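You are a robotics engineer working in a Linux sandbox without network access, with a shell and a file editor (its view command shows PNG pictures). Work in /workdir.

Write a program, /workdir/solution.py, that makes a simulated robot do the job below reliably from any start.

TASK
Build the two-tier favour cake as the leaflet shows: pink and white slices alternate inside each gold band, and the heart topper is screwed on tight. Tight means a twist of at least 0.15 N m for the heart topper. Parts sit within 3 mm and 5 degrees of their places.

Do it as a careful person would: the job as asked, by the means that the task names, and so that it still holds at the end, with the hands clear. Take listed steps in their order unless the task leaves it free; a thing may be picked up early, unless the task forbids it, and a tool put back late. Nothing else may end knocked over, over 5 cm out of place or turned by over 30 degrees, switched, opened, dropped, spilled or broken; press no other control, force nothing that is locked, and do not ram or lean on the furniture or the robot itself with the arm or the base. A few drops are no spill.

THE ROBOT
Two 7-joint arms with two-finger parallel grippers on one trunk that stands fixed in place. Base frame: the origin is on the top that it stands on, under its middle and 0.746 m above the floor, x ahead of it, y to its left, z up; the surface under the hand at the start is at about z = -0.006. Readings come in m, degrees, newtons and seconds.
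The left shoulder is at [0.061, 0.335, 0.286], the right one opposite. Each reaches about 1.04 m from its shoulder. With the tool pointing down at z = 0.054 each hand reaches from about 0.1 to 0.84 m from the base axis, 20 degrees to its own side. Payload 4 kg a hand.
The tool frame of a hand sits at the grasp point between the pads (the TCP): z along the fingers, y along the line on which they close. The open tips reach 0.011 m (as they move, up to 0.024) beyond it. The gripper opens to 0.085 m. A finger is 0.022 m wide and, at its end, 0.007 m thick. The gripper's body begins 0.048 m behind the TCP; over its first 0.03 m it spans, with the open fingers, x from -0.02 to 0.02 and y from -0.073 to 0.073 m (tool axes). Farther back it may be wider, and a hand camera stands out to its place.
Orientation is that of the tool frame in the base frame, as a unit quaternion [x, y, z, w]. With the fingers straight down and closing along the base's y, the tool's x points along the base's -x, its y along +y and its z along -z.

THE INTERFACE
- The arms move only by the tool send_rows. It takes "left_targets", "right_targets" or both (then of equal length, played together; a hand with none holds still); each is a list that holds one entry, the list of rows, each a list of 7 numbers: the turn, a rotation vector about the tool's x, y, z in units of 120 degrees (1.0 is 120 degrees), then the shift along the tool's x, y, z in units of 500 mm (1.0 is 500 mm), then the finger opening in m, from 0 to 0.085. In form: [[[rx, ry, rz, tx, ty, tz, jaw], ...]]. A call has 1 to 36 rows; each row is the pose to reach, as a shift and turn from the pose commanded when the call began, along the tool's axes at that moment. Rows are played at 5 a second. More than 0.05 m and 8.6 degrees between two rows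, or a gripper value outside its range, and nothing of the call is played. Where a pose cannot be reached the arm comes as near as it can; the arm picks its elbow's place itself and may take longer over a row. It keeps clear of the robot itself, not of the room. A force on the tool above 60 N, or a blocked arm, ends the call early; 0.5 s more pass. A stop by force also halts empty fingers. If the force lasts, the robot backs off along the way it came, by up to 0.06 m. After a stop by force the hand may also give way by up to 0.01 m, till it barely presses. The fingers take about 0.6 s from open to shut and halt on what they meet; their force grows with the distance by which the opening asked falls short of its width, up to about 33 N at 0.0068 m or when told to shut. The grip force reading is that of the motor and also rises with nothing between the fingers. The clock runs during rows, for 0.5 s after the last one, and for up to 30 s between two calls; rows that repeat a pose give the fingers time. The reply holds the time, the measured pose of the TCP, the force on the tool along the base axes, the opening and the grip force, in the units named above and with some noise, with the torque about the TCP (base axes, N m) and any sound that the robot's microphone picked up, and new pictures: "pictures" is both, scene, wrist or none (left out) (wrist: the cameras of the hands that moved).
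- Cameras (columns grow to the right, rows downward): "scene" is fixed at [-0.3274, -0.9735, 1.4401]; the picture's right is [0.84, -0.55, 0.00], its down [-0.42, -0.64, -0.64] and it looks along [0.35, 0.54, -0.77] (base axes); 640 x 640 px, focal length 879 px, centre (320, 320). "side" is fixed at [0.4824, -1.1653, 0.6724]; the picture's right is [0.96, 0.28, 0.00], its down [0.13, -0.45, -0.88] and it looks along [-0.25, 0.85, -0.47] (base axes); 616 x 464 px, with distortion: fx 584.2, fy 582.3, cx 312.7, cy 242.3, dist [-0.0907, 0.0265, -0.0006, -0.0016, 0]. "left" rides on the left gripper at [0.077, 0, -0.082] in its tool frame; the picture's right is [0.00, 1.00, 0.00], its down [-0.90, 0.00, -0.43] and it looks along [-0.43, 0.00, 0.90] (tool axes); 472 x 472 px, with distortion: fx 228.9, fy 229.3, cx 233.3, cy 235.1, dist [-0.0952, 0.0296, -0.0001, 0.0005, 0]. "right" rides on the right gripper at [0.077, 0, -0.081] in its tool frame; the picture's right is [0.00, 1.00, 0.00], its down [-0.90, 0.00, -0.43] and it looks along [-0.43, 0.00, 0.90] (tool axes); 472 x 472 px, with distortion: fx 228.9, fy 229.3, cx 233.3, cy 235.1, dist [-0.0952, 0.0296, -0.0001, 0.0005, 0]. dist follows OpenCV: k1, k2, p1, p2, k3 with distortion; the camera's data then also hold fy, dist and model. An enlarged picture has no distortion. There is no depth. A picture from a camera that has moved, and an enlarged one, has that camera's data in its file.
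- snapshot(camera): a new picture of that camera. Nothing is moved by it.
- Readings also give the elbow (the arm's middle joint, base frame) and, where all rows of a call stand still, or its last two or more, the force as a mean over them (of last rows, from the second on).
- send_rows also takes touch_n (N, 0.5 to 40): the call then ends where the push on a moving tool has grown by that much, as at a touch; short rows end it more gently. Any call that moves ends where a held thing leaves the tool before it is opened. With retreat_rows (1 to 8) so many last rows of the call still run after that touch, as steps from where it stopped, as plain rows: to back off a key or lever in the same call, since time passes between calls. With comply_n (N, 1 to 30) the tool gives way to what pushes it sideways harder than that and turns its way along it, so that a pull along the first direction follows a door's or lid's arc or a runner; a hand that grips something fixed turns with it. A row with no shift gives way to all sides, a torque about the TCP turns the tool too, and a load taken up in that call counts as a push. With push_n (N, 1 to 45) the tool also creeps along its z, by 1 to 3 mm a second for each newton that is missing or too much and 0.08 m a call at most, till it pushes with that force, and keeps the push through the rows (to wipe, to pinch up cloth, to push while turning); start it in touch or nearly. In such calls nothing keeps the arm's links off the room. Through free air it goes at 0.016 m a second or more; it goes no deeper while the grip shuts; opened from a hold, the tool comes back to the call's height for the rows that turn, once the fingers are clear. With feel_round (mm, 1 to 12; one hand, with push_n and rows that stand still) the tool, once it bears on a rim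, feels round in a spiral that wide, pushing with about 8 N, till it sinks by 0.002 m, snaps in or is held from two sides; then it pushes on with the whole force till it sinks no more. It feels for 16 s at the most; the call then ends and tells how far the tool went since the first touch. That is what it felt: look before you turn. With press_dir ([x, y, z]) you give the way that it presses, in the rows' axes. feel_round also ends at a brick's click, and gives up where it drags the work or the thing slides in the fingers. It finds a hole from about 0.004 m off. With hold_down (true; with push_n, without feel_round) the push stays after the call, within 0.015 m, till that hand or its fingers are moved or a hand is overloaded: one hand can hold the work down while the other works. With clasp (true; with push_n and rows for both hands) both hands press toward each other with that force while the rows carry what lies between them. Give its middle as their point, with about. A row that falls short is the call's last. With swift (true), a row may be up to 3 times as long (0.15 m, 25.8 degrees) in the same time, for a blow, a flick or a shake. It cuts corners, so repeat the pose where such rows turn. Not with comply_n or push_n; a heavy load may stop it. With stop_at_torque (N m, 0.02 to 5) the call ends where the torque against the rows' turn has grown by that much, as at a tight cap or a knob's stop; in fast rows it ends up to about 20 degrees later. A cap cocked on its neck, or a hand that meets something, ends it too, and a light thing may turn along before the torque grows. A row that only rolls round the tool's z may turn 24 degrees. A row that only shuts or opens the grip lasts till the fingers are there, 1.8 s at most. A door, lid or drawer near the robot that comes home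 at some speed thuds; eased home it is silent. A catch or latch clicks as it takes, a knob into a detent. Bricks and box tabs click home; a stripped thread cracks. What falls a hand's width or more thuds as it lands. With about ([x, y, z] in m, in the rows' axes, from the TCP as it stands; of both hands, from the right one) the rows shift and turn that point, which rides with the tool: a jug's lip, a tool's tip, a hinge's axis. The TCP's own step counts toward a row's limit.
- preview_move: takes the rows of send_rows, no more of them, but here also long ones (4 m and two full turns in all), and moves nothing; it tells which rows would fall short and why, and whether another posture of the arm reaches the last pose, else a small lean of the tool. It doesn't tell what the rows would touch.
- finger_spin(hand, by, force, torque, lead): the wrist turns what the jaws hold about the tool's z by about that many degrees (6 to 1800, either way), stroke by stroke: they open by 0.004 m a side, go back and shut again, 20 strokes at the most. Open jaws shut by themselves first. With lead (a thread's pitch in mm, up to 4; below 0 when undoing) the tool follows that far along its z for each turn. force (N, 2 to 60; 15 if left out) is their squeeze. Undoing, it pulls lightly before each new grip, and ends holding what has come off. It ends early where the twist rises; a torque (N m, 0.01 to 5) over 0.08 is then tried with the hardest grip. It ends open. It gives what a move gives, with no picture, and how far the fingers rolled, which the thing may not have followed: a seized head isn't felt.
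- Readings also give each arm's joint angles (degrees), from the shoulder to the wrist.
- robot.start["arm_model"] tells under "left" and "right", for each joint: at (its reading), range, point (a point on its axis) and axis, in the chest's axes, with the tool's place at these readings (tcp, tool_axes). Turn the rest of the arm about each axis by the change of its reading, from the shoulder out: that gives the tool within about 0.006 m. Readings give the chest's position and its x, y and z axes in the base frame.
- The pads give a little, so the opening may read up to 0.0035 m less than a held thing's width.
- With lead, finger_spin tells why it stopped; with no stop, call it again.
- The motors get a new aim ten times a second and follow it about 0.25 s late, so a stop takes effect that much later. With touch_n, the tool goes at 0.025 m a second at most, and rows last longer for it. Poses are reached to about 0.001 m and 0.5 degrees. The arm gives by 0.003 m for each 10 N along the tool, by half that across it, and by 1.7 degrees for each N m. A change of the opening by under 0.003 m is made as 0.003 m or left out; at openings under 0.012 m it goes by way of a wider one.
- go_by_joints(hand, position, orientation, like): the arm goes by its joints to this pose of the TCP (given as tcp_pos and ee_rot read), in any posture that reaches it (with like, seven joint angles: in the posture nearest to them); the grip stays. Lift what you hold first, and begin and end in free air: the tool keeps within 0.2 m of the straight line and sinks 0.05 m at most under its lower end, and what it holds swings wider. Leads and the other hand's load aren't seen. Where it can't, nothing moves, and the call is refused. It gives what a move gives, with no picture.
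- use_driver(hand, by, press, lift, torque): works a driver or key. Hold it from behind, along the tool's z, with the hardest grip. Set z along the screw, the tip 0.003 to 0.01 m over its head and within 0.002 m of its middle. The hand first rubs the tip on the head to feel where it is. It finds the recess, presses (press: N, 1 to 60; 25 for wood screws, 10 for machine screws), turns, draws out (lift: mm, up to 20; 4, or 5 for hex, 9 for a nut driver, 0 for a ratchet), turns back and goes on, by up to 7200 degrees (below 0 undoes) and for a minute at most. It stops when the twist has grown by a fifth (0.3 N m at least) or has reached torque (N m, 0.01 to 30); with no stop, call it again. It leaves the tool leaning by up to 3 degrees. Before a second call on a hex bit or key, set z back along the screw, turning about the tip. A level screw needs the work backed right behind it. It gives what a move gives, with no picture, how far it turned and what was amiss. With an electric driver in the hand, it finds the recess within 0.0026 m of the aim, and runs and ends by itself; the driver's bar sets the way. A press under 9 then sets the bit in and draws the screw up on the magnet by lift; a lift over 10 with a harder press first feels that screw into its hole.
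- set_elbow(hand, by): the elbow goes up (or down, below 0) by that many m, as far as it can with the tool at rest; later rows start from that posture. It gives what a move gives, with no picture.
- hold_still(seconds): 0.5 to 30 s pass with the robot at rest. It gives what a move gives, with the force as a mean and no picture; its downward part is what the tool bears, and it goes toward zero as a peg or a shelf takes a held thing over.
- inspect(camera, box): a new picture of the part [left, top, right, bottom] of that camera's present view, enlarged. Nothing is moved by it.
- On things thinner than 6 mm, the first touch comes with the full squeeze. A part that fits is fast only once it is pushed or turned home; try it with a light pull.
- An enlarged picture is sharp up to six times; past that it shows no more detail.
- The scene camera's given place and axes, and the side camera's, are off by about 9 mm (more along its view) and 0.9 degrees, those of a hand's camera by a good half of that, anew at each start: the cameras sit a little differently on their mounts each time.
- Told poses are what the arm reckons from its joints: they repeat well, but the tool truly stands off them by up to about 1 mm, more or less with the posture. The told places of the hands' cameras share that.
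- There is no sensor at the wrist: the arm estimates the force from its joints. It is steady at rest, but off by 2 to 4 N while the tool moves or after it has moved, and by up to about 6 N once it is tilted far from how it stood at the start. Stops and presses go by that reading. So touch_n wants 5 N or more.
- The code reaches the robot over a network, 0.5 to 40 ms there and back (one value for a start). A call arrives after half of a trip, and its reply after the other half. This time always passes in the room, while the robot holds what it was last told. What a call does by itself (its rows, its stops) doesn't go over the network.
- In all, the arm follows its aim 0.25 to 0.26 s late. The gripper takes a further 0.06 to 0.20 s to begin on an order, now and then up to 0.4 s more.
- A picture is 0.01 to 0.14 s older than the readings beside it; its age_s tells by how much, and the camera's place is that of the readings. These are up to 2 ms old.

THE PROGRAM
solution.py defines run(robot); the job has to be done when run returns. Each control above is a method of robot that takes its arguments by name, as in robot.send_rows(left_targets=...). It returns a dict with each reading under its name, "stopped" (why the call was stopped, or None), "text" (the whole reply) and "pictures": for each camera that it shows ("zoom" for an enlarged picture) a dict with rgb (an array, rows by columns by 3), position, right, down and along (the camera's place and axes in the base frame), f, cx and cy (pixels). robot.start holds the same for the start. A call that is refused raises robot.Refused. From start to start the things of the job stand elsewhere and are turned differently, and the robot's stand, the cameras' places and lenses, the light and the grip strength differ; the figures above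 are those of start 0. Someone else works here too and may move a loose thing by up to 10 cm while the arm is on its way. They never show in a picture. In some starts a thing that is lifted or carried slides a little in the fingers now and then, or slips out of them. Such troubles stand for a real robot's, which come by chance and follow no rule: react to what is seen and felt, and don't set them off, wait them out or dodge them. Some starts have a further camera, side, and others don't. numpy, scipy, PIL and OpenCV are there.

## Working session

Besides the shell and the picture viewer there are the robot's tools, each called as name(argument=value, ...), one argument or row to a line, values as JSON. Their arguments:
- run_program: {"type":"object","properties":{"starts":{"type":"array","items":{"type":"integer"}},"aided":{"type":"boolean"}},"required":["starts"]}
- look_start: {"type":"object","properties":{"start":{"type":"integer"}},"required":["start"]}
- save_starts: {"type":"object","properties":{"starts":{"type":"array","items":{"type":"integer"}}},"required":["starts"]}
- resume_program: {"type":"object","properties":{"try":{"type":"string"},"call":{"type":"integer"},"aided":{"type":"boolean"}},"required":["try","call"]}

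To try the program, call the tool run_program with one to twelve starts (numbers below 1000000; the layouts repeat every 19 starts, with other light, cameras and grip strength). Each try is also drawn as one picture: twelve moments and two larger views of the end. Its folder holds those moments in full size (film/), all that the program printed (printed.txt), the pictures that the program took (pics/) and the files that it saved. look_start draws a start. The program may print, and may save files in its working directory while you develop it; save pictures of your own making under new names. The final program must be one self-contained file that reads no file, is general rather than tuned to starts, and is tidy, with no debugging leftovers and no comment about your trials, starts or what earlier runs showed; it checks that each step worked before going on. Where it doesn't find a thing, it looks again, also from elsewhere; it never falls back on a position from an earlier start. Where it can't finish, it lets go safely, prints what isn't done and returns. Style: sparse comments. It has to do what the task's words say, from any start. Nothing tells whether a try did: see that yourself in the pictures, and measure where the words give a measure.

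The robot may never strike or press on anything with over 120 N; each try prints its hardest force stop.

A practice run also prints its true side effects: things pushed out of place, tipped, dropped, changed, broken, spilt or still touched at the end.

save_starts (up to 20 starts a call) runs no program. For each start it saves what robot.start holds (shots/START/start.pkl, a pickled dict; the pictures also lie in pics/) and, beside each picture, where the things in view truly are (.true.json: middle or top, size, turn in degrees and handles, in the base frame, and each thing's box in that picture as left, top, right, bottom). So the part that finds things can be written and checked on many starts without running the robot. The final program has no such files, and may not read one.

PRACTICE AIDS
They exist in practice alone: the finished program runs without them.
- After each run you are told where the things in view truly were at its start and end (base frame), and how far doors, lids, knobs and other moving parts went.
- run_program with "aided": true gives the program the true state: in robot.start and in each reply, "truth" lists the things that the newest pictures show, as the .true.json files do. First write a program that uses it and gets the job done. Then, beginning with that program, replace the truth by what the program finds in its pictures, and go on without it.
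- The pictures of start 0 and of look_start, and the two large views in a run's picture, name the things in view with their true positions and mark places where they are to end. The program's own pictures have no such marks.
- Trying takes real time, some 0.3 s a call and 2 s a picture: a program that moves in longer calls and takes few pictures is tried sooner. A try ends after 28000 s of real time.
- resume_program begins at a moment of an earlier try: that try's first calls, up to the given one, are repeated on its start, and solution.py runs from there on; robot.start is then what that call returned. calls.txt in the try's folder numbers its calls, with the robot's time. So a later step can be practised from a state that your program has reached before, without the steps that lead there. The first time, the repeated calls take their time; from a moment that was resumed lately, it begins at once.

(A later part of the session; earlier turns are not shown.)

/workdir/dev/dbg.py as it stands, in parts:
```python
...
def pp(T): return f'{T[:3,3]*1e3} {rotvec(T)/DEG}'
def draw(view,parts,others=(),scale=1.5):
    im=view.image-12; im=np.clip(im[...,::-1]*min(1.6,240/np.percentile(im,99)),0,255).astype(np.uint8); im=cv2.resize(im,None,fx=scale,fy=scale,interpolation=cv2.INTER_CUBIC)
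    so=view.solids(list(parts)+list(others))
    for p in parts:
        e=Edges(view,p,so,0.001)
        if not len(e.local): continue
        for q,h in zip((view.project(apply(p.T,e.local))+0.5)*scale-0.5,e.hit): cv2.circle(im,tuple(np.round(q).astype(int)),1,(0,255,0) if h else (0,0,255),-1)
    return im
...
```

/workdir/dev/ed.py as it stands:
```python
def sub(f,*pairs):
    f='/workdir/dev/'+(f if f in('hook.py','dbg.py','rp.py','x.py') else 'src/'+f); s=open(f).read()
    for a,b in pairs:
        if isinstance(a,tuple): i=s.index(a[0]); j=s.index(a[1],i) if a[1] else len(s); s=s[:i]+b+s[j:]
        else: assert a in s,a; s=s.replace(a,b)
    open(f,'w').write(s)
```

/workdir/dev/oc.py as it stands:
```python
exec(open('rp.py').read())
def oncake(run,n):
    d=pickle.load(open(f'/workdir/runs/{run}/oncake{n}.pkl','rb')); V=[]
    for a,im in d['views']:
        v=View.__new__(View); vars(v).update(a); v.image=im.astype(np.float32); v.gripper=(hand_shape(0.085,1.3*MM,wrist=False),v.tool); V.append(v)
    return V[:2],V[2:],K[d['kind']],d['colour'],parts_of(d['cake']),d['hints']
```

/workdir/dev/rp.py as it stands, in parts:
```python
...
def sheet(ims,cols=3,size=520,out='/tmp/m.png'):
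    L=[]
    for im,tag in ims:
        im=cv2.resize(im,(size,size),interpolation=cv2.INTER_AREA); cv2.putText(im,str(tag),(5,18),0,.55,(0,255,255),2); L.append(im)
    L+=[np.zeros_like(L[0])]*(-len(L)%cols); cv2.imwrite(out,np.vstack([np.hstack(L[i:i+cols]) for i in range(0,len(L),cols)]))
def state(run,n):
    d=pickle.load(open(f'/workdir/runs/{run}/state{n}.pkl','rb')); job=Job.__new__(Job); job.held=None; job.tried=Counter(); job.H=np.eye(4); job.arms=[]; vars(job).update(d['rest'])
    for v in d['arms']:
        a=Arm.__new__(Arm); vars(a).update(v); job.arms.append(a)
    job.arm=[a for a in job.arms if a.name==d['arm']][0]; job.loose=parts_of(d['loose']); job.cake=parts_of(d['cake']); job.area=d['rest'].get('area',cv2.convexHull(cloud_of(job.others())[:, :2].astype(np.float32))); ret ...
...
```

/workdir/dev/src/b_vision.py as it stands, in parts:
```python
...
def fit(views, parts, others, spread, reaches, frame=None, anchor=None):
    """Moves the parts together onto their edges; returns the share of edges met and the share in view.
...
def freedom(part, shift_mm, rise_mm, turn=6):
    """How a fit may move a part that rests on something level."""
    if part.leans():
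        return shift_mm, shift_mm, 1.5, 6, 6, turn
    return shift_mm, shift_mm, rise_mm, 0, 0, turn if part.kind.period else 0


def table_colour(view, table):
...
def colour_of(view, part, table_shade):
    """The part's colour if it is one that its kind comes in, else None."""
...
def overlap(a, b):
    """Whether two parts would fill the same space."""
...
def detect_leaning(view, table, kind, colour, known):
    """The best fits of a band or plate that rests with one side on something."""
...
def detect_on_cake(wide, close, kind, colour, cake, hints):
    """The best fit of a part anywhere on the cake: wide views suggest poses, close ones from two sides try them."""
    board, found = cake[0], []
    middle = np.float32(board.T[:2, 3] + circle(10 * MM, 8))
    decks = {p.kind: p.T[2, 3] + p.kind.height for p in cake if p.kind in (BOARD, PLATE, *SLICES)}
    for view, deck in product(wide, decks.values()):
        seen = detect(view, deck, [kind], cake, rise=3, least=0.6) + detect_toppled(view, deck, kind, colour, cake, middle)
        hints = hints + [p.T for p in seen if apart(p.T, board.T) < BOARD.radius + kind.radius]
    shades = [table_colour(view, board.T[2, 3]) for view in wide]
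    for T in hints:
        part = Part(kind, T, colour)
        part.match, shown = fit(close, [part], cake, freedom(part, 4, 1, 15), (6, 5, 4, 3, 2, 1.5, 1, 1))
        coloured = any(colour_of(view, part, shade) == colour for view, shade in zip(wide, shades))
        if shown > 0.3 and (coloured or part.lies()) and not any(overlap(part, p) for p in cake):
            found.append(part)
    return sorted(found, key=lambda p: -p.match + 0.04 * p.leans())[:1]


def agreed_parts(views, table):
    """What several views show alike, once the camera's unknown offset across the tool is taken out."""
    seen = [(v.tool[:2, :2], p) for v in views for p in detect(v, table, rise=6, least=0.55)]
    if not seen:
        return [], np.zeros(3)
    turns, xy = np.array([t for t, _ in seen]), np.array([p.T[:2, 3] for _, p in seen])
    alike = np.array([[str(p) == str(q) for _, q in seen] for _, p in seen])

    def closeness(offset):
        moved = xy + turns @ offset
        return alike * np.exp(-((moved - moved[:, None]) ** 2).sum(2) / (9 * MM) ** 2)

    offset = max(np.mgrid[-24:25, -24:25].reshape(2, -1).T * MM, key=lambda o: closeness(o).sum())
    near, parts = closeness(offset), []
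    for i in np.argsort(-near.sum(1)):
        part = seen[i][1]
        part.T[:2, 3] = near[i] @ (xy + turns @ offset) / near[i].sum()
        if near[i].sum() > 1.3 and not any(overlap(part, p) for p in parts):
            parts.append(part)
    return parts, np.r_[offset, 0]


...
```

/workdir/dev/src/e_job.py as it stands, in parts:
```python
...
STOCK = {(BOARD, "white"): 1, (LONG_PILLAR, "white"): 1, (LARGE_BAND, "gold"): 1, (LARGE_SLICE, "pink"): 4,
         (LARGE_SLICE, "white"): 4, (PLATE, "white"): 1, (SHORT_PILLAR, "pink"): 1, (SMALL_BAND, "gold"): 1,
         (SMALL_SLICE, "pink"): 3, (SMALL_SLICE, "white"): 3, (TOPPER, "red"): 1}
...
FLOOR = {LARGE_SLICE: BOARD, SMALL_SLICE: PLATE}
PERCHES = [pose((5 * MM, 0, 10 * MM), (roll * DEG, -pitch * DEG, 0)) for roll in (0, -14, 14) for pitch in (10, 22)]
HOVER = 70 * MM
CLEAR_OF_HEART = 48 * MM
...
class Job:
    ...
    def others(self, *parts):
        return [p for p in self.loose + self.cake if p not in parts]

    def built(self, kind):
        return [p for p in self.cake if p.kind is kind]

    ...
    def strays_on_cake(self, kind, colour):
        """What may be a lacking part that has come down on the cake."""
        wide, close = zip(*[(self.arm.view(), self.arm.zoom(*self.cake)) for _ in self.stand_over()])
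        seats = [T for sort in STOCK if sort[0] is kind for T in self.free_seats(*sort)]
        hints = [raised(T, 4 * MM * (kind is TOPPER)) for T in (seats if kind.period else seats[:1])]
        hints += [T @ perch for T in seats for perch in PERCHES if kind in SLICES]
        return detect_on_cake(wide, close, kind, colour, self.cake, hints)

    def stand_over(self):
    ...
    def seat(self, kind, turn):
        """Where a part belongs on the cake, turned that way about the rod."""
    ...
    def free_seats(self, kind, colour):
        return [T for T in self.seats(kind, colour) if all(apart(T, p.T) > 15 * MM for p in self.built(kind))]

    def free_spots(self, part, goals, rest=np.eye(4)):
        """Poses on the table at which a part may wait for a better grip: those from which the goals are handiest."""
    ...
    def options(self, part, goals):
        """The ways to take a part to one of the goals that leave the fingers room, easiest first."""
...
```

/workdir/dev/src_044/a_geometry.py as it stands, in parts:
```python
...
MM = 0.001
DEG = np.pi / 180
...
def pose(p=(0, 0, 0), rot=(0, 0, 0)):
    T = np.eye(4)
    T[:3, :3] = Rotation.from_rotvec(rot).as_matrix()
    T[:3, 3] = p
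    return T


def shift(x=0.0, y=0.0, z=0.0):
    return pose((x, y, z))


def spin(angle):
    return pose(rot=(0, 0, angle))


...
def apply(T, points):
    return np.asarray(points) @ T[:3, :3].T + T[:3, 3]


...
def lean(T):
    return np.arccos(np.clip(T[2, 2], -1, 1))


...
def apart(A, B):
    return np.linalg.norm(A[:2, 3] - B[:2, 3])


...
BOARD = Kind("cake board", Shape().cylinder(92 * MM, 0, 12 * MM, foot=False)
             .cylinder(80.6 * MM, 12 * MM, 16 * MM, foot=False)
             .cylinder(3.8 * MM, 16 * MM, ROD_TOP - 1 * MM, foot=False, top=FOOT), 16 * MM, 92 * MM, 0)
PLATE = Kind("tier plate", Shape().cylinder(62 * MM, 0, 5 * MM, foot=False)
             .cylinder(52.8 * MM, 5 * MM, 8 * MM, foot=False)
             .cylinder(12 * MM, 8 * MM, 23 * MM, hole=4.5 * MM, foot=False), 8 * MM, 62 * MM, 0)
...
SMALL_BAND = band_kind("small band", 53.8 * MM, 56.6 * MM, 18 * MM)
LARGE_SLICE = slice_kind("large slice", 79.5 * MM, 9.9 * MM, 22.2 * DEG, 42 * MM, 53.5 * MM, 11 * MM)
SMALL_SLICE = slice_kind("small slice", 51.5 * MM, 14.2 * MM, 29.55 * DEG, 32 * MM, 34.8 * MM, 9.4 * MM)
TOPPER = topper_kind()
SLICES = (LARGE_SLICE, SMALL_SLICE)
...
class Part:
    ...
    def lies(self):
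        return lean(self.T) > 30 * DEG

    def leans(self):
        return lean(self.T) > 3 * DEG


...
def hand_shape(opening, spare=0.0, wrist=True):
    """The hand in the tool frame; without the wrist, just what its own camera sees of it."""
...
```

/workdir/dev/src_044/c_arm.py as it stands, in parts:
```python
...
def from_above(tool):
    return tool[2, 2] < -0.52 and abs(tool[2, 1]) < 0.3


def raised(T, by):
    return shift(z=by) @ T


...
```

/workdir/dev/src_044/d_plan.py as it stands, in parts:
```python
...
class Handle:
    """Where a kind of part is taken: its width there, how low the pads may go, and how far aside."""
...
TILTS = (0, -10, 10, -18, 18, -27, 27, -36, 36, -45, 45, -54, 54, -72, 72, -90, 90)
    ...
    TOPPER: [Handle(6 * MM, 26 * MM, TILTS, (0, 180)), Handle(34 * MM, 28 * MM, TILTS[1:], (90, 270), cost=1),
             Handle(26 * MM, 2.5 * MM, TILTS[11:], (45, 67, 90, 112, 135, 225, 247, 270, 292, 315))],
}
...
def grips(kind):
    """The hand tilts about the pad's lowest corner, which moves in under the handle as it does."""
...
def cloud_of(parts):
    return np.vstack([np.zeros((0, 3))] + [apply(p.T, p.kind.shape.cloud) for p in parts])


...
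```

View /tmp/m.png

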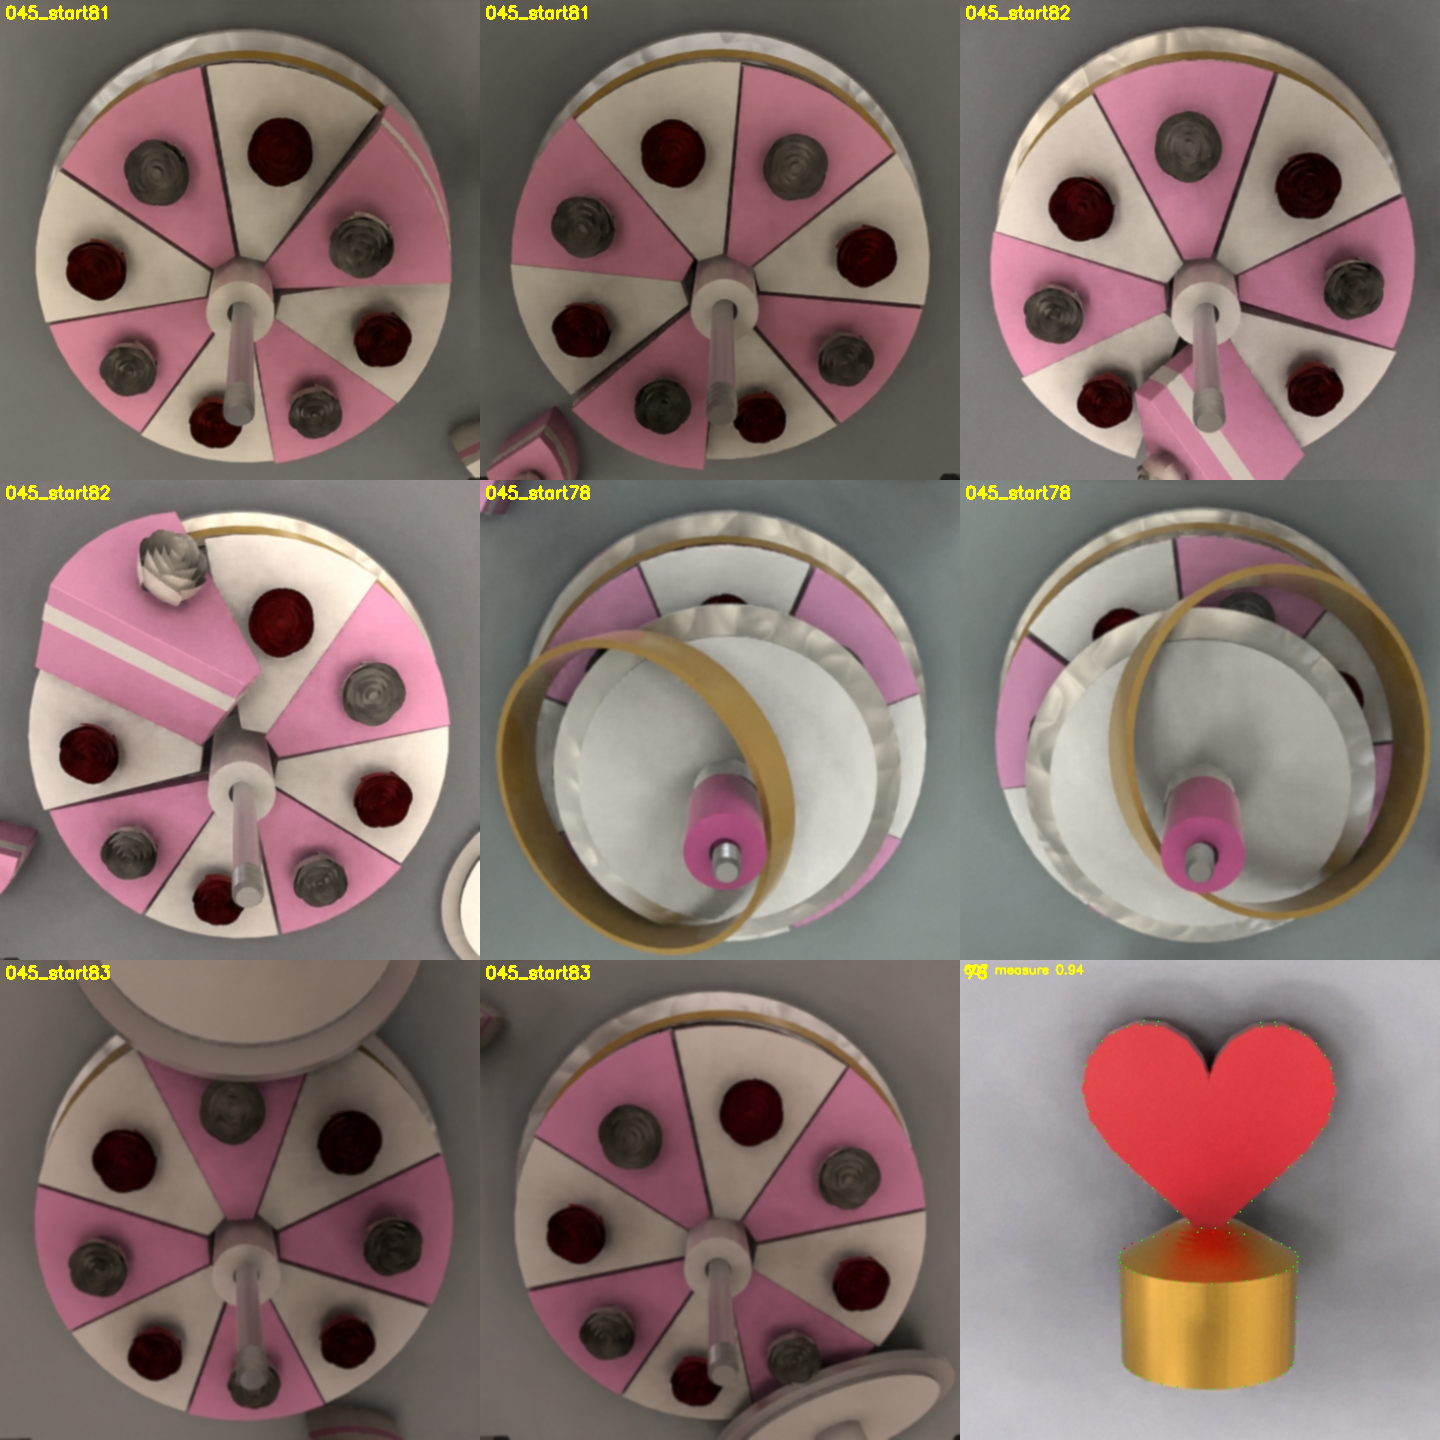

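```bash
cd /workdir/dev && cat src/c_arm.py
```

```text
# ---------------------------------------------------------------- arms

OPEN = 85 * MM
WRIST = (0, 0, -0.31)
UPPER_ARM = 0.421
REST_JOINTS = [-55, 12, -10, 95, 0, 73, 45]
TIGHTEST_FOLD = 0.26  # from the wrist to the shoulder
NO_FLIP = 0.35  # from the wrist to an elbow straight over the shoulder, where the arm may flip round


class Trouble(Exception):
    """A step that did not work."""


def tool_pose(point, facing, tilt=0.0):
    """Fingers down and the camera side toward facing; a tilt leans the wrist away from that side."""
    return shift(*point) @ spin(facing - np.pi) @ pose(rot=(0, np.pi + tilt, 0))


def from_above(tool):
    return tool[2, 2] < -0.52 and abs(tool[2, 1]) < 0.3


def raised(T, by):
    return shift(z=by) @ T


def between(A, B, step, turn=8 * DEG):
    """Poses on the straight way from A to B, without A."""
    D = inv(A) @ B
    count = int(max(np.linalg.norm(D[:3, 3]) / step, np.linalg.norm(rotvec(D)) / turn)) + 1
    return [A @ pose(D[:3, 3] * k / count, rotvec(D) * k / count) for k in range(1, count + 1)]


class Arm:
    def __init__(self, robot, name):
        self.robot, self.name, self.side = robot, name, 1 if name == "left" else -1
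        start, model = robot.start, robot.start["arm_model"][name]
        self.shoulder = np.add(model["point"][1], start["chest position"])
        self.note(start)
        self.aim = self.T
        self.lens = start["pictures"][name]
        tool = pose(self.T[:3, 3], Rotation.from_matrix(np.transpose(model["tool_axes"])).as_rotvec())
        self.mount = inv(tool) @ camera_pose(self.lens)
        self.eye, self.table, self.opening = np.eye(4), -6 * MM, OPEN
        self.rest = tool_pose((0.33, 0.6 * self.side, 0.3), 0)

    def note(self, reply):
        self.reply = reply
        self.T = pose(self.reading("tcp_pos"), Rotation.from_quat(self.reading("ee_rot")).as_rotvec())
        self.width = float(self.reading("grip_width"))

    def reading(self, name):
        return np.array(self.reply[f"{self.name}_{name}"])

    def polar(self, T):
        """Distance and bearing of a tool pose from the shoulder, and the wrist's twist there."""
        x, y = T[:2, 3] - self.shoulder[:2]
        bearing = np.arctan2(y, x)
        near = -self.side * self.reading("joint angles")[6] * DEG if T is self.aim else 0.0
        return np.array([np.hypot(x, y), bearing, near + wrap(heading(T) - bearing - near)])

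    def route(self, A, B, height):
        """Up from A, round the shoulder at that height without winding the wrist past its end, and down to B."""
        a, b = self.polar(A), self.polar(B)
        upright = [shift(z=-T[2, 3]) @ spin(-heading(T)) @ shift(*-T[:2, 3]) @ T for T in (A, B)]
        tilt = rotvec(inv(upright[0]) @ upright[1])
        z0, z1 = max(A[2, 3], height), max(B[2, 3], height)
        count = 2 + int(np.abs(b - a) @ (12, 6, 1.6))
        path = []
        for k in np.linspace(0, 1, count):
            radius, bearing, twist = a + k * (b - a)
            x, y = self.shoulder[:2] + radius * np.array([np.cos(bearing), np.sin(bearing)])
            T = shift(x, y, z0 + k * (z1 - z0)) @ spin(bearing + twist) @ upright[0] @ pose(rot=k * tilt)
            out, across, z = apply(spin(-bearing), apply(T, WRIST) - self.shoulder)
            cramped = max(TIGHTEST_FOLD ** 2 - z ** 2, NO_FLIP ** 2 - (UPPER_ARM - z) ** 2) - across ** 2
            wider = max(np.sqrt(cramped) - out, 0) if cramped > 0 and 0 < k < 1 else 0
            path.append(shift(wider * np.cos(bearing), wider * np.sin(bearing)) @ T)
        return path + [B]

    def rows(self, start, path):
        rows, last = [], np.zeros(3)
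        for D in (inv(start) @ T for T in path):
            turn = rotvec(D)
            last = min(turn, turn - 2 * np.pi * unit(turn + 1e-12), key=lambda t: np.linalg.norm(t - last))
            rows.append([float(v) for v in (*last / (120 * DEG), *D[:3, 3] / 0.5, self.opening)])
        return {f"{self.name}_targets": [rows]}

    def reaches(self, path):
        return "fall short" not in self.robot.preview_move(**self.rows(self.aim, path))["text"]

    def strain(self, T):
        """How awkward a tool pose is for this arm; 10 or more if it is out of the question."""
        wrist = apply(T, WRIST) - self.shoulder
        x, y, z = apply(T, ((0.097, 0, -0.082), (-0.055, 0, -0.082), (0, 0.076, -0.05), (0, -0.076, -0.05))).T
        excess = [(abs(self.polar(T)[2]) / DEG - 120) / 17,
                  (TIGHTEST_FOLD + 0.01 - np.linalg.norm(wrist)) / 0.008,
                  (np.linalg.norm(wrist) - 0.6) / 0.035,
                  (NO_FLIP + 0.03 - np.linalg.norm(wrist - UPPER_ARM * UP)) / 0.03,
                  (-self.side * T[1, 3] - 0.02) / 0.12,
                  ((x - 0.35 * z - np.maximum(abs(y) - 0.3, 0)).max() - 0.46) / 0.035,  # the leaflet stands ahead
                  (0.095 - np.hypot(x - self.shoulder[0], abs(y) - abs(self.shoulder[1])).min()) / 0.005,
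                  (0.12 - T[0, 3]) / 0.05]
        return (np.maximum(excess, 0) ** 2).sum()

    def flipped(self):
        """Whether the shoulder or the wrist has swung over into its mirror posture."""
        shoulder, wrist = self.reading("joint angles")[[0, 4]]
        return max(abs(shoulder + self.side * self.polar(self.T)[1] / DEG), abs(wrist)) > 100

    def lift_elbow(self):
        """Brings the elbow back toward the upright plane through shoulder and wrist."""
        across = unit(np.cross(UP, apply(self.T, WRIST) - self.shoulder))
        if abs((self.reading("elbow") - self.shoulder) @ across) > 0.07:
            with suppress(self.robot.Refused):
                self.note(self.robot.set_elbow(hand=self.name, by=0.3))
                self.aim = self.T

    def unwind(self):
        """Goes to rest, and there into the plain posture."""
        self.play(self.route(self.aim, self.rest, self.rest[2, 3]), step=0.03)
        with suppress(self.robot.Refused):
            self.note(self.robot.go_by_joints(hand=self.name, position=self.rest[:3, 3].tolist(), like=REST_JOINTS,
                                              orientation=Rotation.from_matrix(self.rest[:3, :3]).as_quat().tolist()))
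            self.aim = self.T

    def play(self, path, step=0.04, turn=8 * DEG, rest=1, **options):
        """Follows the path; returns why it was stopped on the way, if it was."""
        poses = [T for A, B in zip([self.aim] + path, path) for T in between(A, B, step, turn)] + path[-1:] * rest
        while poses:
            far = [i for i, T in enumerate(poses) if np.linalg.norm(rotvec(inv(self.aim) @ T)) > 160 * DEG]
            count = min([36, len(poses)] + far * ("push_n" not in options))
            self.note(self.robot.send_rows(**self.rows(self.aim, poses[:count]), **options))
            if self.reply["stopped"]:
                self.aim = self.T
                return self.reply["stopped"]
            self.aim, poses = poses[count - 1], poses[count:]
        # The joints stick a little, so one reading is only partly trusted to show a lasting offset.
        error = inv(self.aim) @ self.T
        trust = 0.4 if np.linalg.norm(error[:3, 3]) < 2.5 * MM else 0.9
        self.aim = self.aim @ pose(trust * error[:3, 3], 0.4 * rotvec(error))
        return None

    def expect(self, goal, stop):
        if stop or np.linalg.norm(self.T[:3, 3] - goal[:3, 3]) > 6 * MM:
            self.aim = self.T
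            raise Trouble(f"the {self.name} hand did not get there ({stop or 'out of reach'})")

    def move(self, *path, **options):
        self.expect(path[-1], self.play(list(path), **options))

    def ease(self, goal, step, force):
        """Goes there gently, and on after a touch as long as that gains way; tells how much is left."""
        left = np.inf
        for _ in range(5):
            if not self.play([goal], step=step, touch_n=force):
                return 0.0
            left, before = np.linalg.norm(self.T[:3, 3] - goal[:3, 3]), left
            if left < 2 * MM or left > before - 1 * MM:
                break
        return left

    def set_jaws(self, opening):
        self.opening = float(np.clip(opening, 0, OPEN))
        self.note(self.robot.send_rows(**self.rows(self.aim, [self.aim] * 2)))

    def view(self):
        return View(self.robot.snapshot(camera=self.name)["pictures"][self.name], self.mount, self.eye, self.width)

    def zoom(self, *parts, margin=8 * MM):
        """An enlarged view that holds these parts."""
        wide = View(self.lens, self.mount, self.eye, self.width)
        wide.tool = self.T
        wide.aim(self.mount @ self.eye)
        points = np.vstack([apply(p.T, p.kind.shape.cloud) for p in parts])
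        uv = np.clip(wide.project(points), 0, wide.size)
        half = min(max(np.ptp(uv, axis=0).max() / 2 + margin * wide.scale(points.mean(0)), 40), wide.size.min() / 2)
        middle = np.clip((uv.min(0) + uv.max(0)) / 2, half, wide.size - half)
        reply = self.robot.inspect(camera=self.name, box=[int(v) for v in (*middle - half, *middle + half)])
        return View(reply["pictures"]["zoom"], self.mount, self.eye, self.width)
```

```bash
cd /workdir/dev && cat > t2.py <<'E'
exec(open('oc.py').read())
job=state('045_start76',601); part=job.loose[0]; print(part,lean(part.T)/DEG,pp(part.T),job.arm.table)
cloud=cloud_of(job.others(part))
for g in grips(TOPPER):
    take=part.T@g.G; up=shift(0.3,-0.25,job.arm.table)@g.G
    a,b=180-lean(take)/DEG,180-lean(up)/DEG
    if a<75 and b<75:
        print('w',round(g.width*1e3),'tilt',round(g.tilt/DEG),'lean take %.0f leave %.0f'%(a,b),'low %.1f'%((apply(take,hand_shape(round(g.width+.011,3)).cloud)[:,2].min()-job.arm.table)*1e3),'%.1f'%((apply(up,hand_shape(round(g.width+.005,3)).cloud)[:,2].min()-job.arm.table)*1e3),from_above(take),from_above(up))
E
OMP_NUM_THREADS=1 python t2.py
```

```text
red heart topper 107.60719849936585 [ 340.  -222.2   11.1] [-107.6   -0.    -0. ] -0.006544382874615224
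w 34 tilt 36 lean take 72 leave 36 low -56.4 28.5 False True
w 34 tilt 45 lean take 63 leave 45 low -32.0 28.4 False True
w 34 tilt 54 lean take 54 leave 54 low -11.5 28.4 True True
w 34 tilt 72 lean take 36 leave 72 low -4.5 18.7 True False
w 34 tilt -36 lean take 72 leave 36 low -16.6 28.5 False True
w 34 tilt -45 lean take 63 leave 45 low -3.4 28.4 False True
w 34 tilt -54 lean take 54 leave 54 low -3.9 20.4 True True
w 34 tilt -72 lean take 36 leave 72 low -4.5 -21.2 True False
w 26 tilt 54 lean take 68 leave 54 low -29.8 2.7 False True
w 26 tilt 72 lean take 57 leave 72 low -20.2 -6.5 False False
w 26 tilt 54 lean take 58 leave 54 low -15.8 2.7 False True
w 26 tilt 72 lean take 42 leave 72 low -6.1 -6.5 False False
w 26 tilt 54 lean take 54 leave 54 low -3.3 2.7 True True
w 26 tilt 72 lean take 36 leave 72 low 2.8 -6.5 True False
w 26 tilt 54 lean take 58 leave 54 low -15.1 2.7 False True
w 26 tilt 72 lean take 42 leave 72 low -5.8 -6.5 False False
w 26 tilt 54 lean take 68 leave 54 low -29.7 2.7 False True
w 26 tilt 72 lean take 57 leave 72 low -20.2 -6.5 False False
w 26 tilt -54 lean take 68 leave 54 low -29.8 -4.7 False True
w 26 tilt -72 lean take 57 leave 72 low -20.2 -46.5 False False
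w 26 tilt -54 lean take 58 leave 54 low -5.4 -4.7 False True
w 26 tilt -72 lean take 42 leave 72 low -6.1 -46.5 False False
w 26 tilt -54 lean take 54 leave 54 low 3.6 -4.7 True True
w 26 tilt -72 lean take 36 leave 72 low 2.8 -46.5 True False
w 26 tilt -54 lean take 58 leave 54 low -5.0 -4.7 False True
w 26 tilt -72 lean take 42 leave 72 low -5.8 -46.5 False False
w 26 tilt -54 lean take 68 leave 54 low -29.7 -4.7 False True
w 26 tilt -72 lean take 57 leave 72 low -20.2 -46.5 False False
```

```bash
cd /workdir/dev && cat > t3.py <<'E'
exec(open('oc.py').read())
import time
ims=[]
for run,n in (('045_start81',484),('045_start78',364),('045_start78',640)):
    w,c,kind,col,cake,h=oncake(run,n); t=time.time()
    r=detect_on_cake(w,c,kind,col,cake,h); print(run,n,len(h),[(pp(p.T),p.match) for p in r],time.time()-t)
    if not r:
        for v in w:
            for deck in {p.kind: p.T[2, 3] + p.kind.height for p in cake if p.kind in (BOARD, PLATE, *SLICES)}.values():
                q=detect_leaning(v,deck,kind,col,cake); print(deck,[(pp(p.T),p.match,[str(o) for o in cake if overlap(p,o)]) for p in q]); r+=q
    for v in c: ims.append((draw(v,r[:1],cake),run))
sheet(ims,3,560)
E
OMP_NUM_THREADS=1 python t3.py
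```

```text
045_start81 484 7 [('[ 281.2 -149.7   19.6] [ -6.4  -5.4 -87.4]', np.float64(0.635))] 4.2921202182769775
045_start78 364 28 [('[312.5  34.4  22.4] [-7.8 -9.2  7.9]', np.float64(0.5518672199170125))] 4.6959264278411865
045_start78 640 1 [] 2.704087734222412
0.01336977447995706 []
0.056415816811060296 []
0.08776587344824241 []
0.01336977447995706 []
0.056415816811060296 []
0.08776587344824241 []
```

View /tmp/m.png

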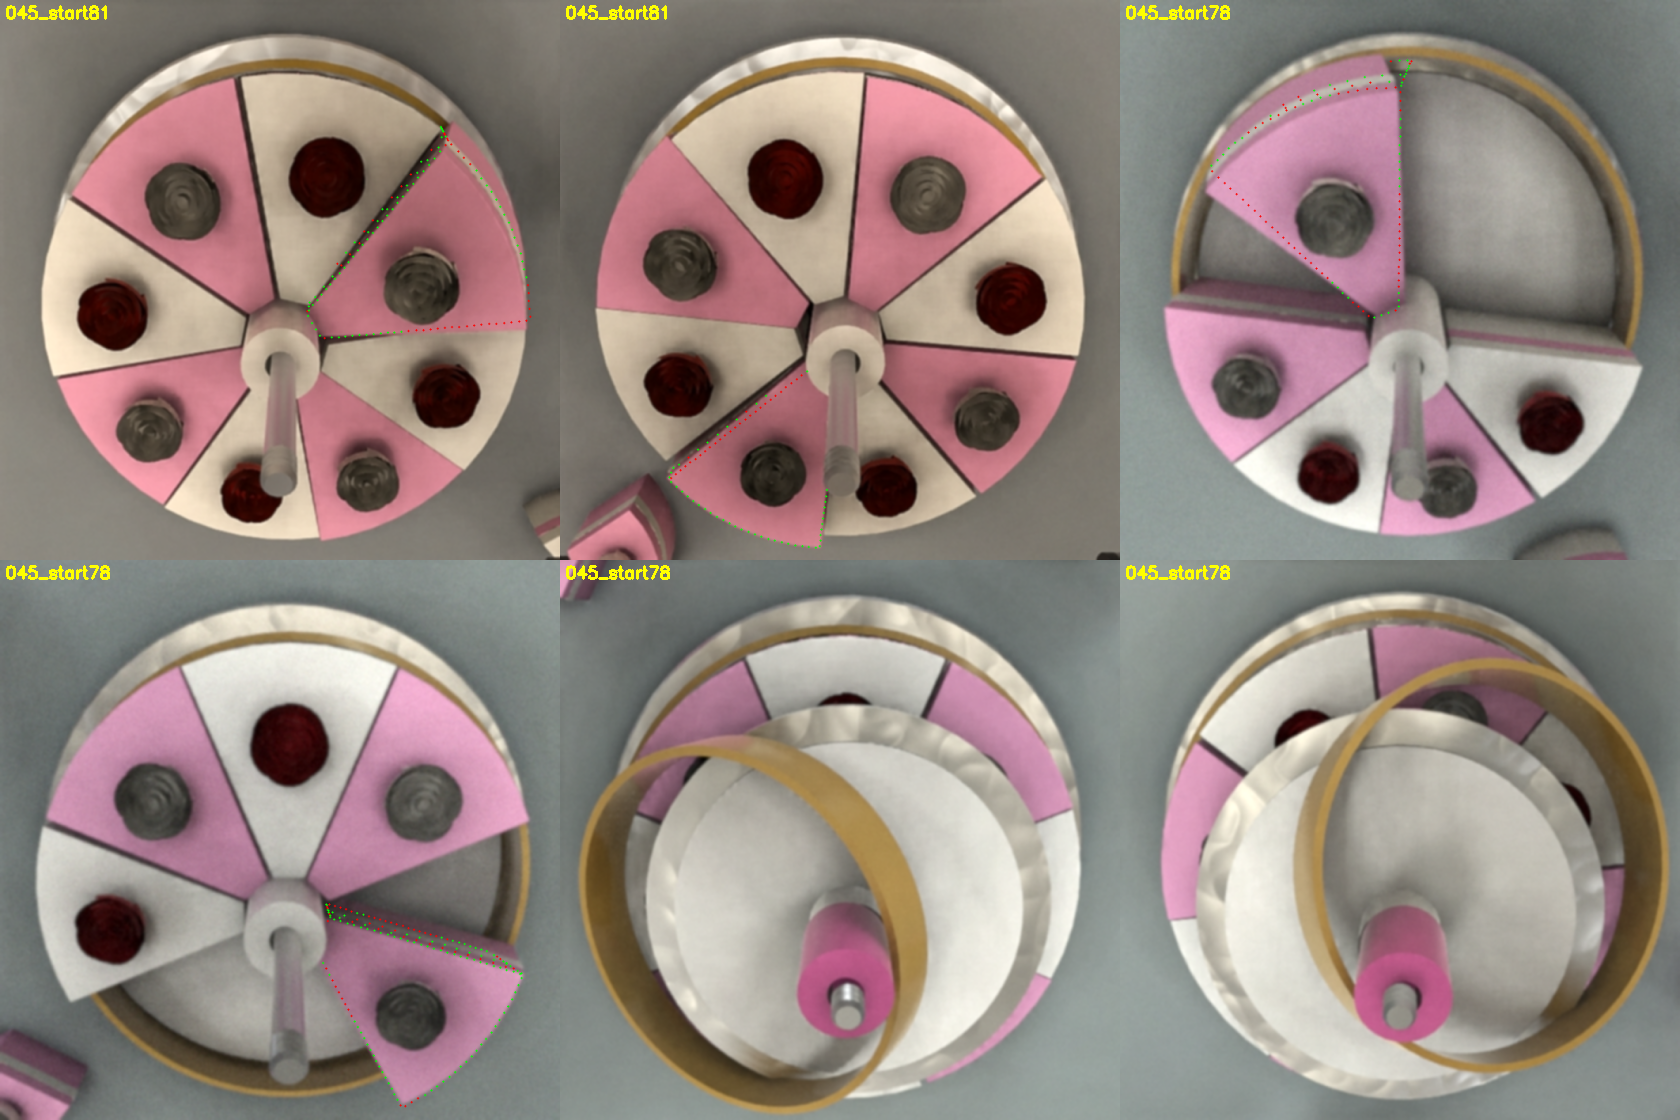

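```bash
cd /workdir/dev && cat ed.py && cat > e1.py <<'E'
exec(open('ed.py').read())
sub('b_vision.py',(('    shades = [table_colour(view, board.T[2, 3])','def agreed_parts'),'''    shades = [table_colour(view, board.T[2, 3]) for view in wide]
    for jolts in np.random.default_rng(0).normal(size=(5, 6, 2, 3)):
        for part in (Part(kind, T, colour) for T in hints):
            part.match, shown = fit(close, [part], cake, freedom(part, 4, 1, 15), (6, 5, 4, 3, 2, 1.5, 1, 1))
            coloured = any(colour_of(view, part, shade) == colour for view, shade in zip(wide, shades))
            if shown > 0.3 and (coloured or part.lies()) and not any(overlap(part, p) for p in cake):
                found.append(part)
        found.sort(key=lambda p: -p.match + 0.04 * p.leans())
        hints = [p.T @ pose(3 * MM * a, 5 * DEG * b) for p in found[:3] for a, b in jolts if found[0].match < 0.9]
    return found[:1]


'''))
sub('e_job.py',('''PERCHES = [pose((5 * MM, 0, 10 * MM), (roll * DEG, -pitch * DEG, 0)) for roll in (0, -14, 14) for pitch in (10, 22)]
''','''PERCH = {LARGE_SLICE: (8, 11, -17), SMALL_SLICE: (8, 11, -25), SMALL_BAND: (30, 5, 22), TOPPER: (0, 4, 0)}  # out, up, dip
'''),('''        hints = [raised(T, 4 * MM * (kind is TOPPER)) for T in (seats if kind.period else seats[:1])]
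        hints += [T @ perch for T in seats for perch in PERCHES if kind in SLICES]
        return detect_on_cake(wide, close, kind, colour, self.cake, hints)
''','''        out, up, dip = PERCH.get(kind, (0, 0, 0))
        perches = [T @ pose((out * MM, 0, up * MM), (0, dip * DEG, 0)) for T in seats]
        return detect_on_cake(wide, close, kind, colour, self.cake, seats + perches)
'''))
sub('d_plan.py',("Handle(26 * MM, 2.5 * MM, TILTS[11:],","Handle(26 * MM, 2.5 * MM, (57.5, *TILTS[11:]),"))
E
python e1.py; cat > t3.py <<'E'
exec(open('oc.py').read())
import time
ims=[]
for f in sorted(glob.glob('../runs/045_*/oncake*.pkl')):
    run,n=f.split('/')[2],int(f.split('oncake')[1][:-4])
    if (run[-2:],n) in [('78',715),('78',749),('78',786),('78',820),('81',595),('81',631),('81',667),('82',481),('82',519),('82',557),('83',411),('83',448),('83',482),('83',374)]: continue
    w,c,kind,col,cake,h=oncake(run,n); t=time.time()
    seats=h[:len(h)//7] if kind in SLICES else [h[0]@spin(a) for a in np.arange(24)*15*DEG]
    out, up, dip = PERCH.get(kind, (0, 0, 0)); h=seats+[T @ pose((out * MM, 0, up * MM), (0, dip * DEG, 0)) for T in seats]
    r=detect_on_cake(w,c,kind,col,cake,h); print(run,n,col,kind.name,len(h),[(pp(p.T),round(p.match,2),round(lean(p.T)/DEG)) for p in r],round(time.time()-t),flush=True)
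    if not r or r[0].match<0.85:
        for v in c: ims.append((draw(v,r[:1],cake),run[-2:]+' %d'%n))
sheet(ims[:20],5,380)
E
OMP_NUM_THREADS=1 python t3.py
```

```text
def sub(f,*pairs):
    f='/workdir/dev/'+(f if f in('hook.py','dbg.py','rp.py','x.py') else 'src/'+f); s=open(f).read()
    for a,b in pairs:
        if isinstance(a,tuple): i=s.index(a[0]); j=s.index(a[1],i) if a[1] else len(s); s=s[:i]+b+s[j:]
        else: assert a in s,a; s=s.replace(a,b)
    open(f,'w').write(s)
045_start74 235 pink large slice 12 [('[207.3  73.6  28. ] [-14.2 -12.9 -97.4]', np.float64(0.97), 17)] 4
045_start74 492 pink small slice 12 [('[260.6 130.7 100.2] [ -1.3 -30.8  -6.2]', np.float64(0.9), 31)] 6
045_start76 343 pink short pillar 48 [('[271.7 -10.3 100.1] [-0.  -0.  27.2]', np.float64(0.93), 0)] 4
045_start78 209 pink large slice 12 [('[316.6  30.2  24.7] [  0.2 -16.6   3.4]', np.float64(0.97), 17)] 4
045_start78 302 pink large slice 8 [('[288.9  64.6  12.4] [ 1.3  2.6 46.6]', np.float64(0.47), 3)] 6
045_start78 364 pink large slice 8 [('[292.4  59.2  10.1] [-1.8 -2.1 46.6]', np.float64(0.51), 3)] 6
045_start78 418 pink large slice 8 [('[311.4  35.2  13. ] [ 0.  -0.5 13.4]', np.float64(0.77), 0)] 6
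045_start78 424 white large slice 8 [] 5
045_start78 640 gold small band 48 [('[275.2  11.6  83.6] [  8.   28.2 -44. ]', np.float64(0.96), 29)] 6
045_start78 677 gold small band 48 [('[275.8  11.   82.9] [ 10.   27.4 -35.8]', np.float64(0.96), 29)] 6
045_start80 615 white small slice 4 [('[241.6 -63.6  96.3] [ 14.5 -19.6  74. ]', np.float64(0.91), 23)] 9
045_start81 152 white large slice 14 [('[ 239.4 -142.9   21.8] [ -19.4   -9.9 -129.1]', np.float64(0.99), 17)] 7
045_start81 394 pink large slice 6 [('[339.8 -84.9  21.3] [  0.9 -16.5   6.4]', np.float64(0.97), 17)] 5
045_start81 484 pink large slice 2 [('[ 280.9 -154.3   21.1] [-13.  -13.2 -86.3]', np.float64(0.91), 17)] 5
045_start81 520 pink large slice 2 [('[ 280.8 -154.    21.7] [-13.1 -12.9 -86.4]', np.float64(0.92), 17)] 5
045_start81 558 pink large slice 2 [('[ 280.9 -154.2   21. ] [-13.1 -13.2 -86.3]', np.float64(0.9), 17)] 7
045_start82 219 pink large slice 8 [('[276.6  -6.7  21.5] [-17.  -13.2 -99.9]', np.float64(0.3), 19)] 7
045_start82 273 pink large slice 8 [('[277.5  -7.4  13.7] [  0.    0.  -98.3]', np.float64(0.96), 0)] 5
045_start82 371 pink large slice 2 [] 5
045_start82 407 pink large slice 2 [('[275.5  -4.   58.8] [ -1.9  -2.4 -96.3]', np.float64(0.34), 3)] 7
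045_start82 443 pink large slice 2 [] 5
045_start83 303 white tier plate 48 [] 7
045_start83 338 white tier plate 48 [] 6
```

```bash
cd /workdir/dev && cat > t4.py <<'E'
exec(open('oc.py').read())
ims=[]
for run,n,T0 in (('045_start78',364,pose((.3125,.0344,.0224),np.radians([0,-16,8]))),('045_start82',219,pose((.2766,-.0067,.0215),np.radians([-17,-13.2,-99.9])))):
    w,c,kind,col,cake,h=oncake(run,n); R=[]
    for a,b in np.random.default_rng(1).normal(size=(60,2,3)):
        part=Part(kind,T0@pose(3*MM*a,5*DEG*b),col)
        part.match, shown = fit(c, [part], cake, freedom(part, 4, 1, 15), (6, 5, 4, 3, 2, 1.5, 1, 1)); R.append(part)
    R.sort(key=lambda p:-p.match)
    for p in R[:6]: print(pp(p.T),round(p.match,2),[str(o) for o in cake if overlap(p,o)],[colour_of(v,p,table_colour(v,cake[0].T[2,3])) for v in w])
    for v in c: ims.append((draw(v,R[:1]+cake),run[-2:]+' %d'%n))
sheet(ims,2,600)
E
OMP_NUM_THREADS=1 python t4.py
```

```text
[314.6  42.   24.8] [  2.  -16.   11.6] 0.96 [] ['pink', 'pink']
[314.6  41.8  24.7] [  1.8 -15.9  11.6] 0.94 [] ['pink', 'pink']
[314.5  39.8  24.4] [ -1.1 -15.4  11.3] 0.75 [] ['pink', 'pink']
[314.3  39.6  24.3] [ -1.2 -14.7  11. ] 0.72 [] ['pink', 'pink']
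[314.4  37.1  24.5] [ -4.7 -14.3  10.4] 0.65 [] ['pink', 'pink']
[314.3  37.4  24.2] [ -4.2 -14.   10.3] 0.63 [] ['pink', 'pink']
[278.2  -0.9  13. ] [-16.1   2.6 -93.4] 0.43 ['white long pillar'] [None, None]
[273.5  -0.8  12.1] [ -17.1    5.1 -101. ] 0.37 ['white long pillar'] [None, None]
[271.   -3.6  21.6] [ -22.7   -5.9 -102.9] 0.33 ['white large slice'] ['pink', None]
[267.7  -6.5  20.1] [-25.3  -7.9 -93.6] 0.32 ['white large slice'] ['pink', None]
[275.4  -5.2  24.2] [ -20.2  -12.8 -101.6] 0.32 ['white long pillar'] ['pink', None]
[280.1  -4.1  19.1] [ -16.6  -11.7 -107.9] 0.31 [] ['pink', None]
```

View /tmp/m.png

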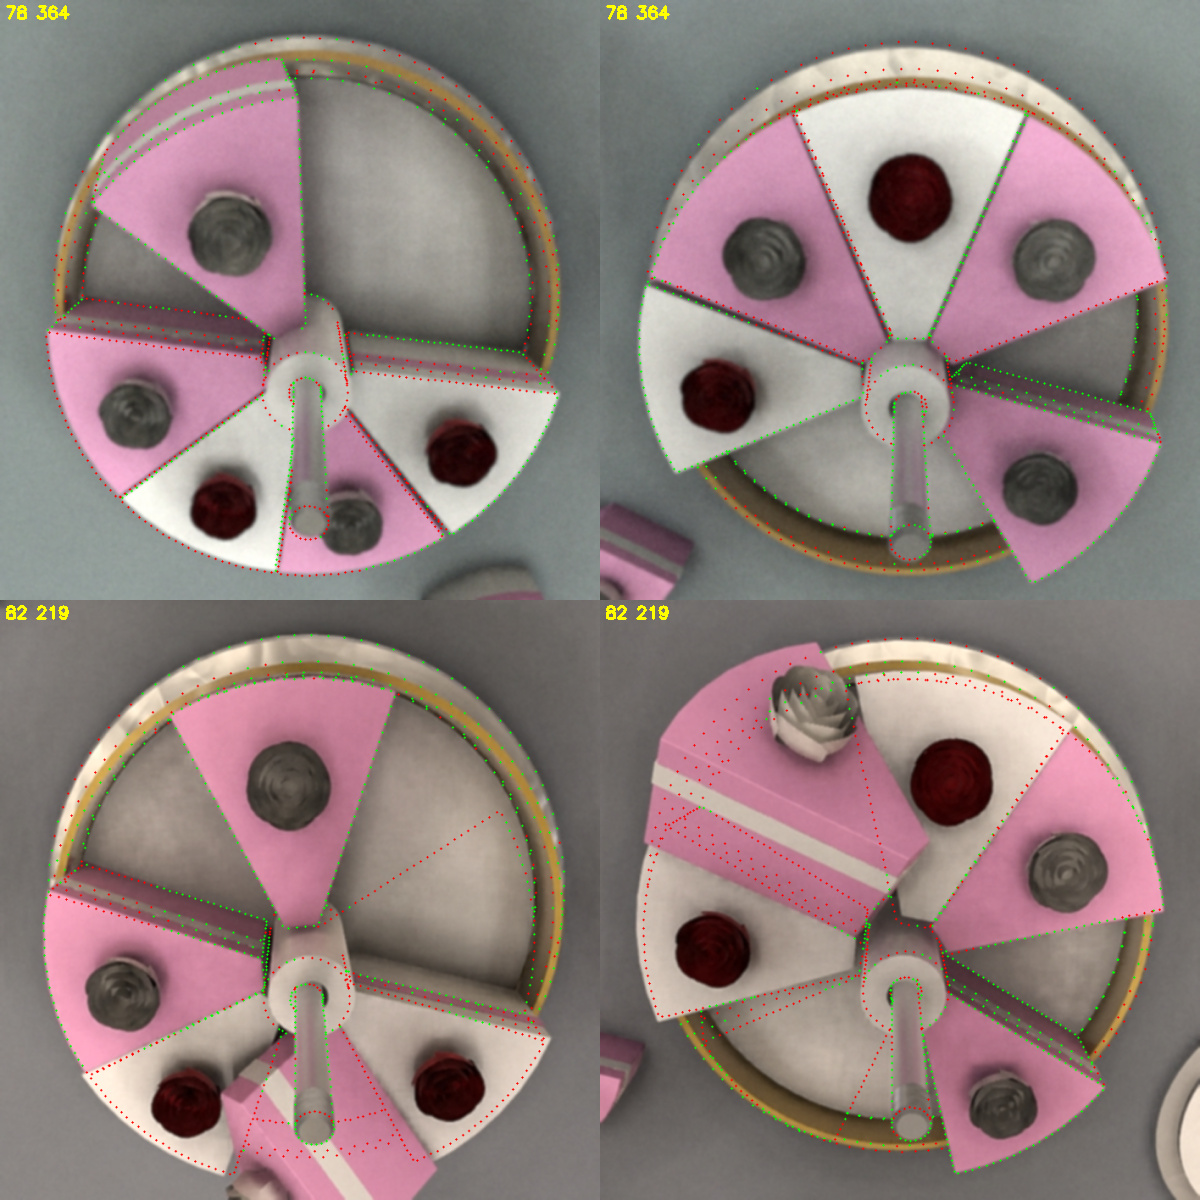

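```bash
cd /workdir/dev && cat > e1.py <<'E'
exec(open('ed.py').read())
sub('e_job.py',('''        seats = [T for sort in STOCK if sort[0] is kind for T in self.free_seats(*sort)]
''','''        seats = [self.seat(kind, turn) for turn in np.arange(36) * 10 * DEG]
        seats = [T for T in seats if all(apart(T, p.T) > 20 * MM for p in self.built(kind))]
'''))
E
python e1.py; sed -i 's|^    seats=h\[.*|    b=cake[0].T; ax=shift(*b[:3,3]); seats=[ax@spin(a+.087)@inv(ax)@h[0] for a in np.arange(36)*10*DEG]; seats=[T for T in seats if all(apart(T,p.T)>.02 for p in cake if p.kind is kind)]|' t3.py; OMP_NUM_THREADS=1 python t3.py & 
cat > t2.py <<'E'
exec(open('oc.py').read())
job=state('045_start76',601); part=job.loose[0]
for n in (582,601,621,641):
    job=state('045_start76',n); part=job.loose[0]
    spots=job.free_spots(part,job.free_seats(TOPPER,'red'))
    print(n,pp(part.T),[(round(p.cost,1),p.arm.name,round(p.grip.tilt/DEG),round(p.grip.width*1e3)) for p in islice(job.options(part,spots),3)])
E
OMP_NUM_THREADS=1 python t2.py; wait
```

```text
582 [ 340.  -202.2   11.1] [-107.6   -0.    -0. ] []
601 [ 340.  -222.2   11.1] [-107.6   -0.    -0. ] []
621 [ 340.  -242.2   11.1] [-107.6   -0.    -0. ] []
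641 [ 340.  -262.2   11.1] [-107.6   -0.    -0. ] []
045_start74 235 pink large slice 54 [('[207.3  73.6  28. ] [-14.2 -12.9 -97.4]', np.float64(0.97), 17)] 7
045_start74 492 pink small slice 72 [('[260.6 130.7 100.2] [ -1.3 -30.9  -6.2]', np.float64(0.9), 31)] 9
045_start76 343 pink short pillar 72 [('[271.7 -10.3 100.1] [-0.  -0.  62.2]', np.float64(0.95), 0)] 5
045_start78 209 pink large slice 54 [('[316.6  30.2  24.7] [  0.2 -16.6   3.4]', np.float64(0.98), 17)] 6
045_start78 302 pink large slice 38 [('[315.8  40.4  24.8] [  1.7 -16.1  10.7]', np.float64(0.95), 16)] 6
045_start78 364 pink large slice 38 [('[314.6  42.   24.8] [  2.  -16.   11.6]', np.float64(0.97), 16)] 6
045_start78 418 pink large slice 38 [('[311.4  35.2  13. ] [ 0.  -0.5 13.4]', np.float64(0.77), 0)] 8
045_start78 424 white large slice 38 [] 6
045_start78 640 gold small band 72 [('[275.2  11.6  83.6] [  8.   28.2 -44.3]', np.float64(0.96), 29)] 8
045_start78 677 gold small band 72 [('[275.8  11.   82.9] [  9.5  27.6 -38. ]', np.float64(0.96), 29)] 8
045_start80 615 white small slice 24 [('[241.6 -63.6  96.3] [ 14.6 -19.5  74. ]', np.float64(0.91), 23)] 10
045_start81 152 white large slice 62 [('[ 239.4 -142.9   21.8] [ -19.4  -10.  -129.1]', np.float64(0.99), 17)] 9
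045_start81 394 pink large slice 26 [('[339.8 -84.9  21.3] [  0.9 -16.5   6.4]', np.float64(0.98), 17)] 6
045_start81 484 pink large slice 8 [('[ 280.7 -154.4   21. ] [-13.1 -13.1 -86.3]', np.float64(0.94), 17)] 5
045_start81 520 pink large slice 8 [('[ 280.7 -154.1   21.6] [-13.2 -12.8 -86.3]', np.float64(0.9), 17)] 5
045_start81 558 pink large slice 8 [('[ 280.9 -154.2   21. ] [-13.1 -13.2 -86.3]', np.float64(0.9), 17)] 8
045_start82 219 pink large slice 36 [('[302.9   2.8  16.8] [ -1.    0.8 -75.3]', np.float64(0.27), 1)] 9
045_start82 273 pink large slice 36 [('[277.5  -7.4  13.7] [  0.    0.  -98.3]', np.float64(0.96), 0)] 8
045_start82 371 pink large slice 8 [] 6
045_start82 407 pink large slice 8 [('[275.5  -4.   58.8] [ -1.9  -2.4 -96.3]', np.float64(0.34), 3)] 9
045_start82 443 pink large slice 8 [] 6
045_start83 303 white tier plate 72 [] 10
045_start83 338 white tier plate 72 [] 9
```

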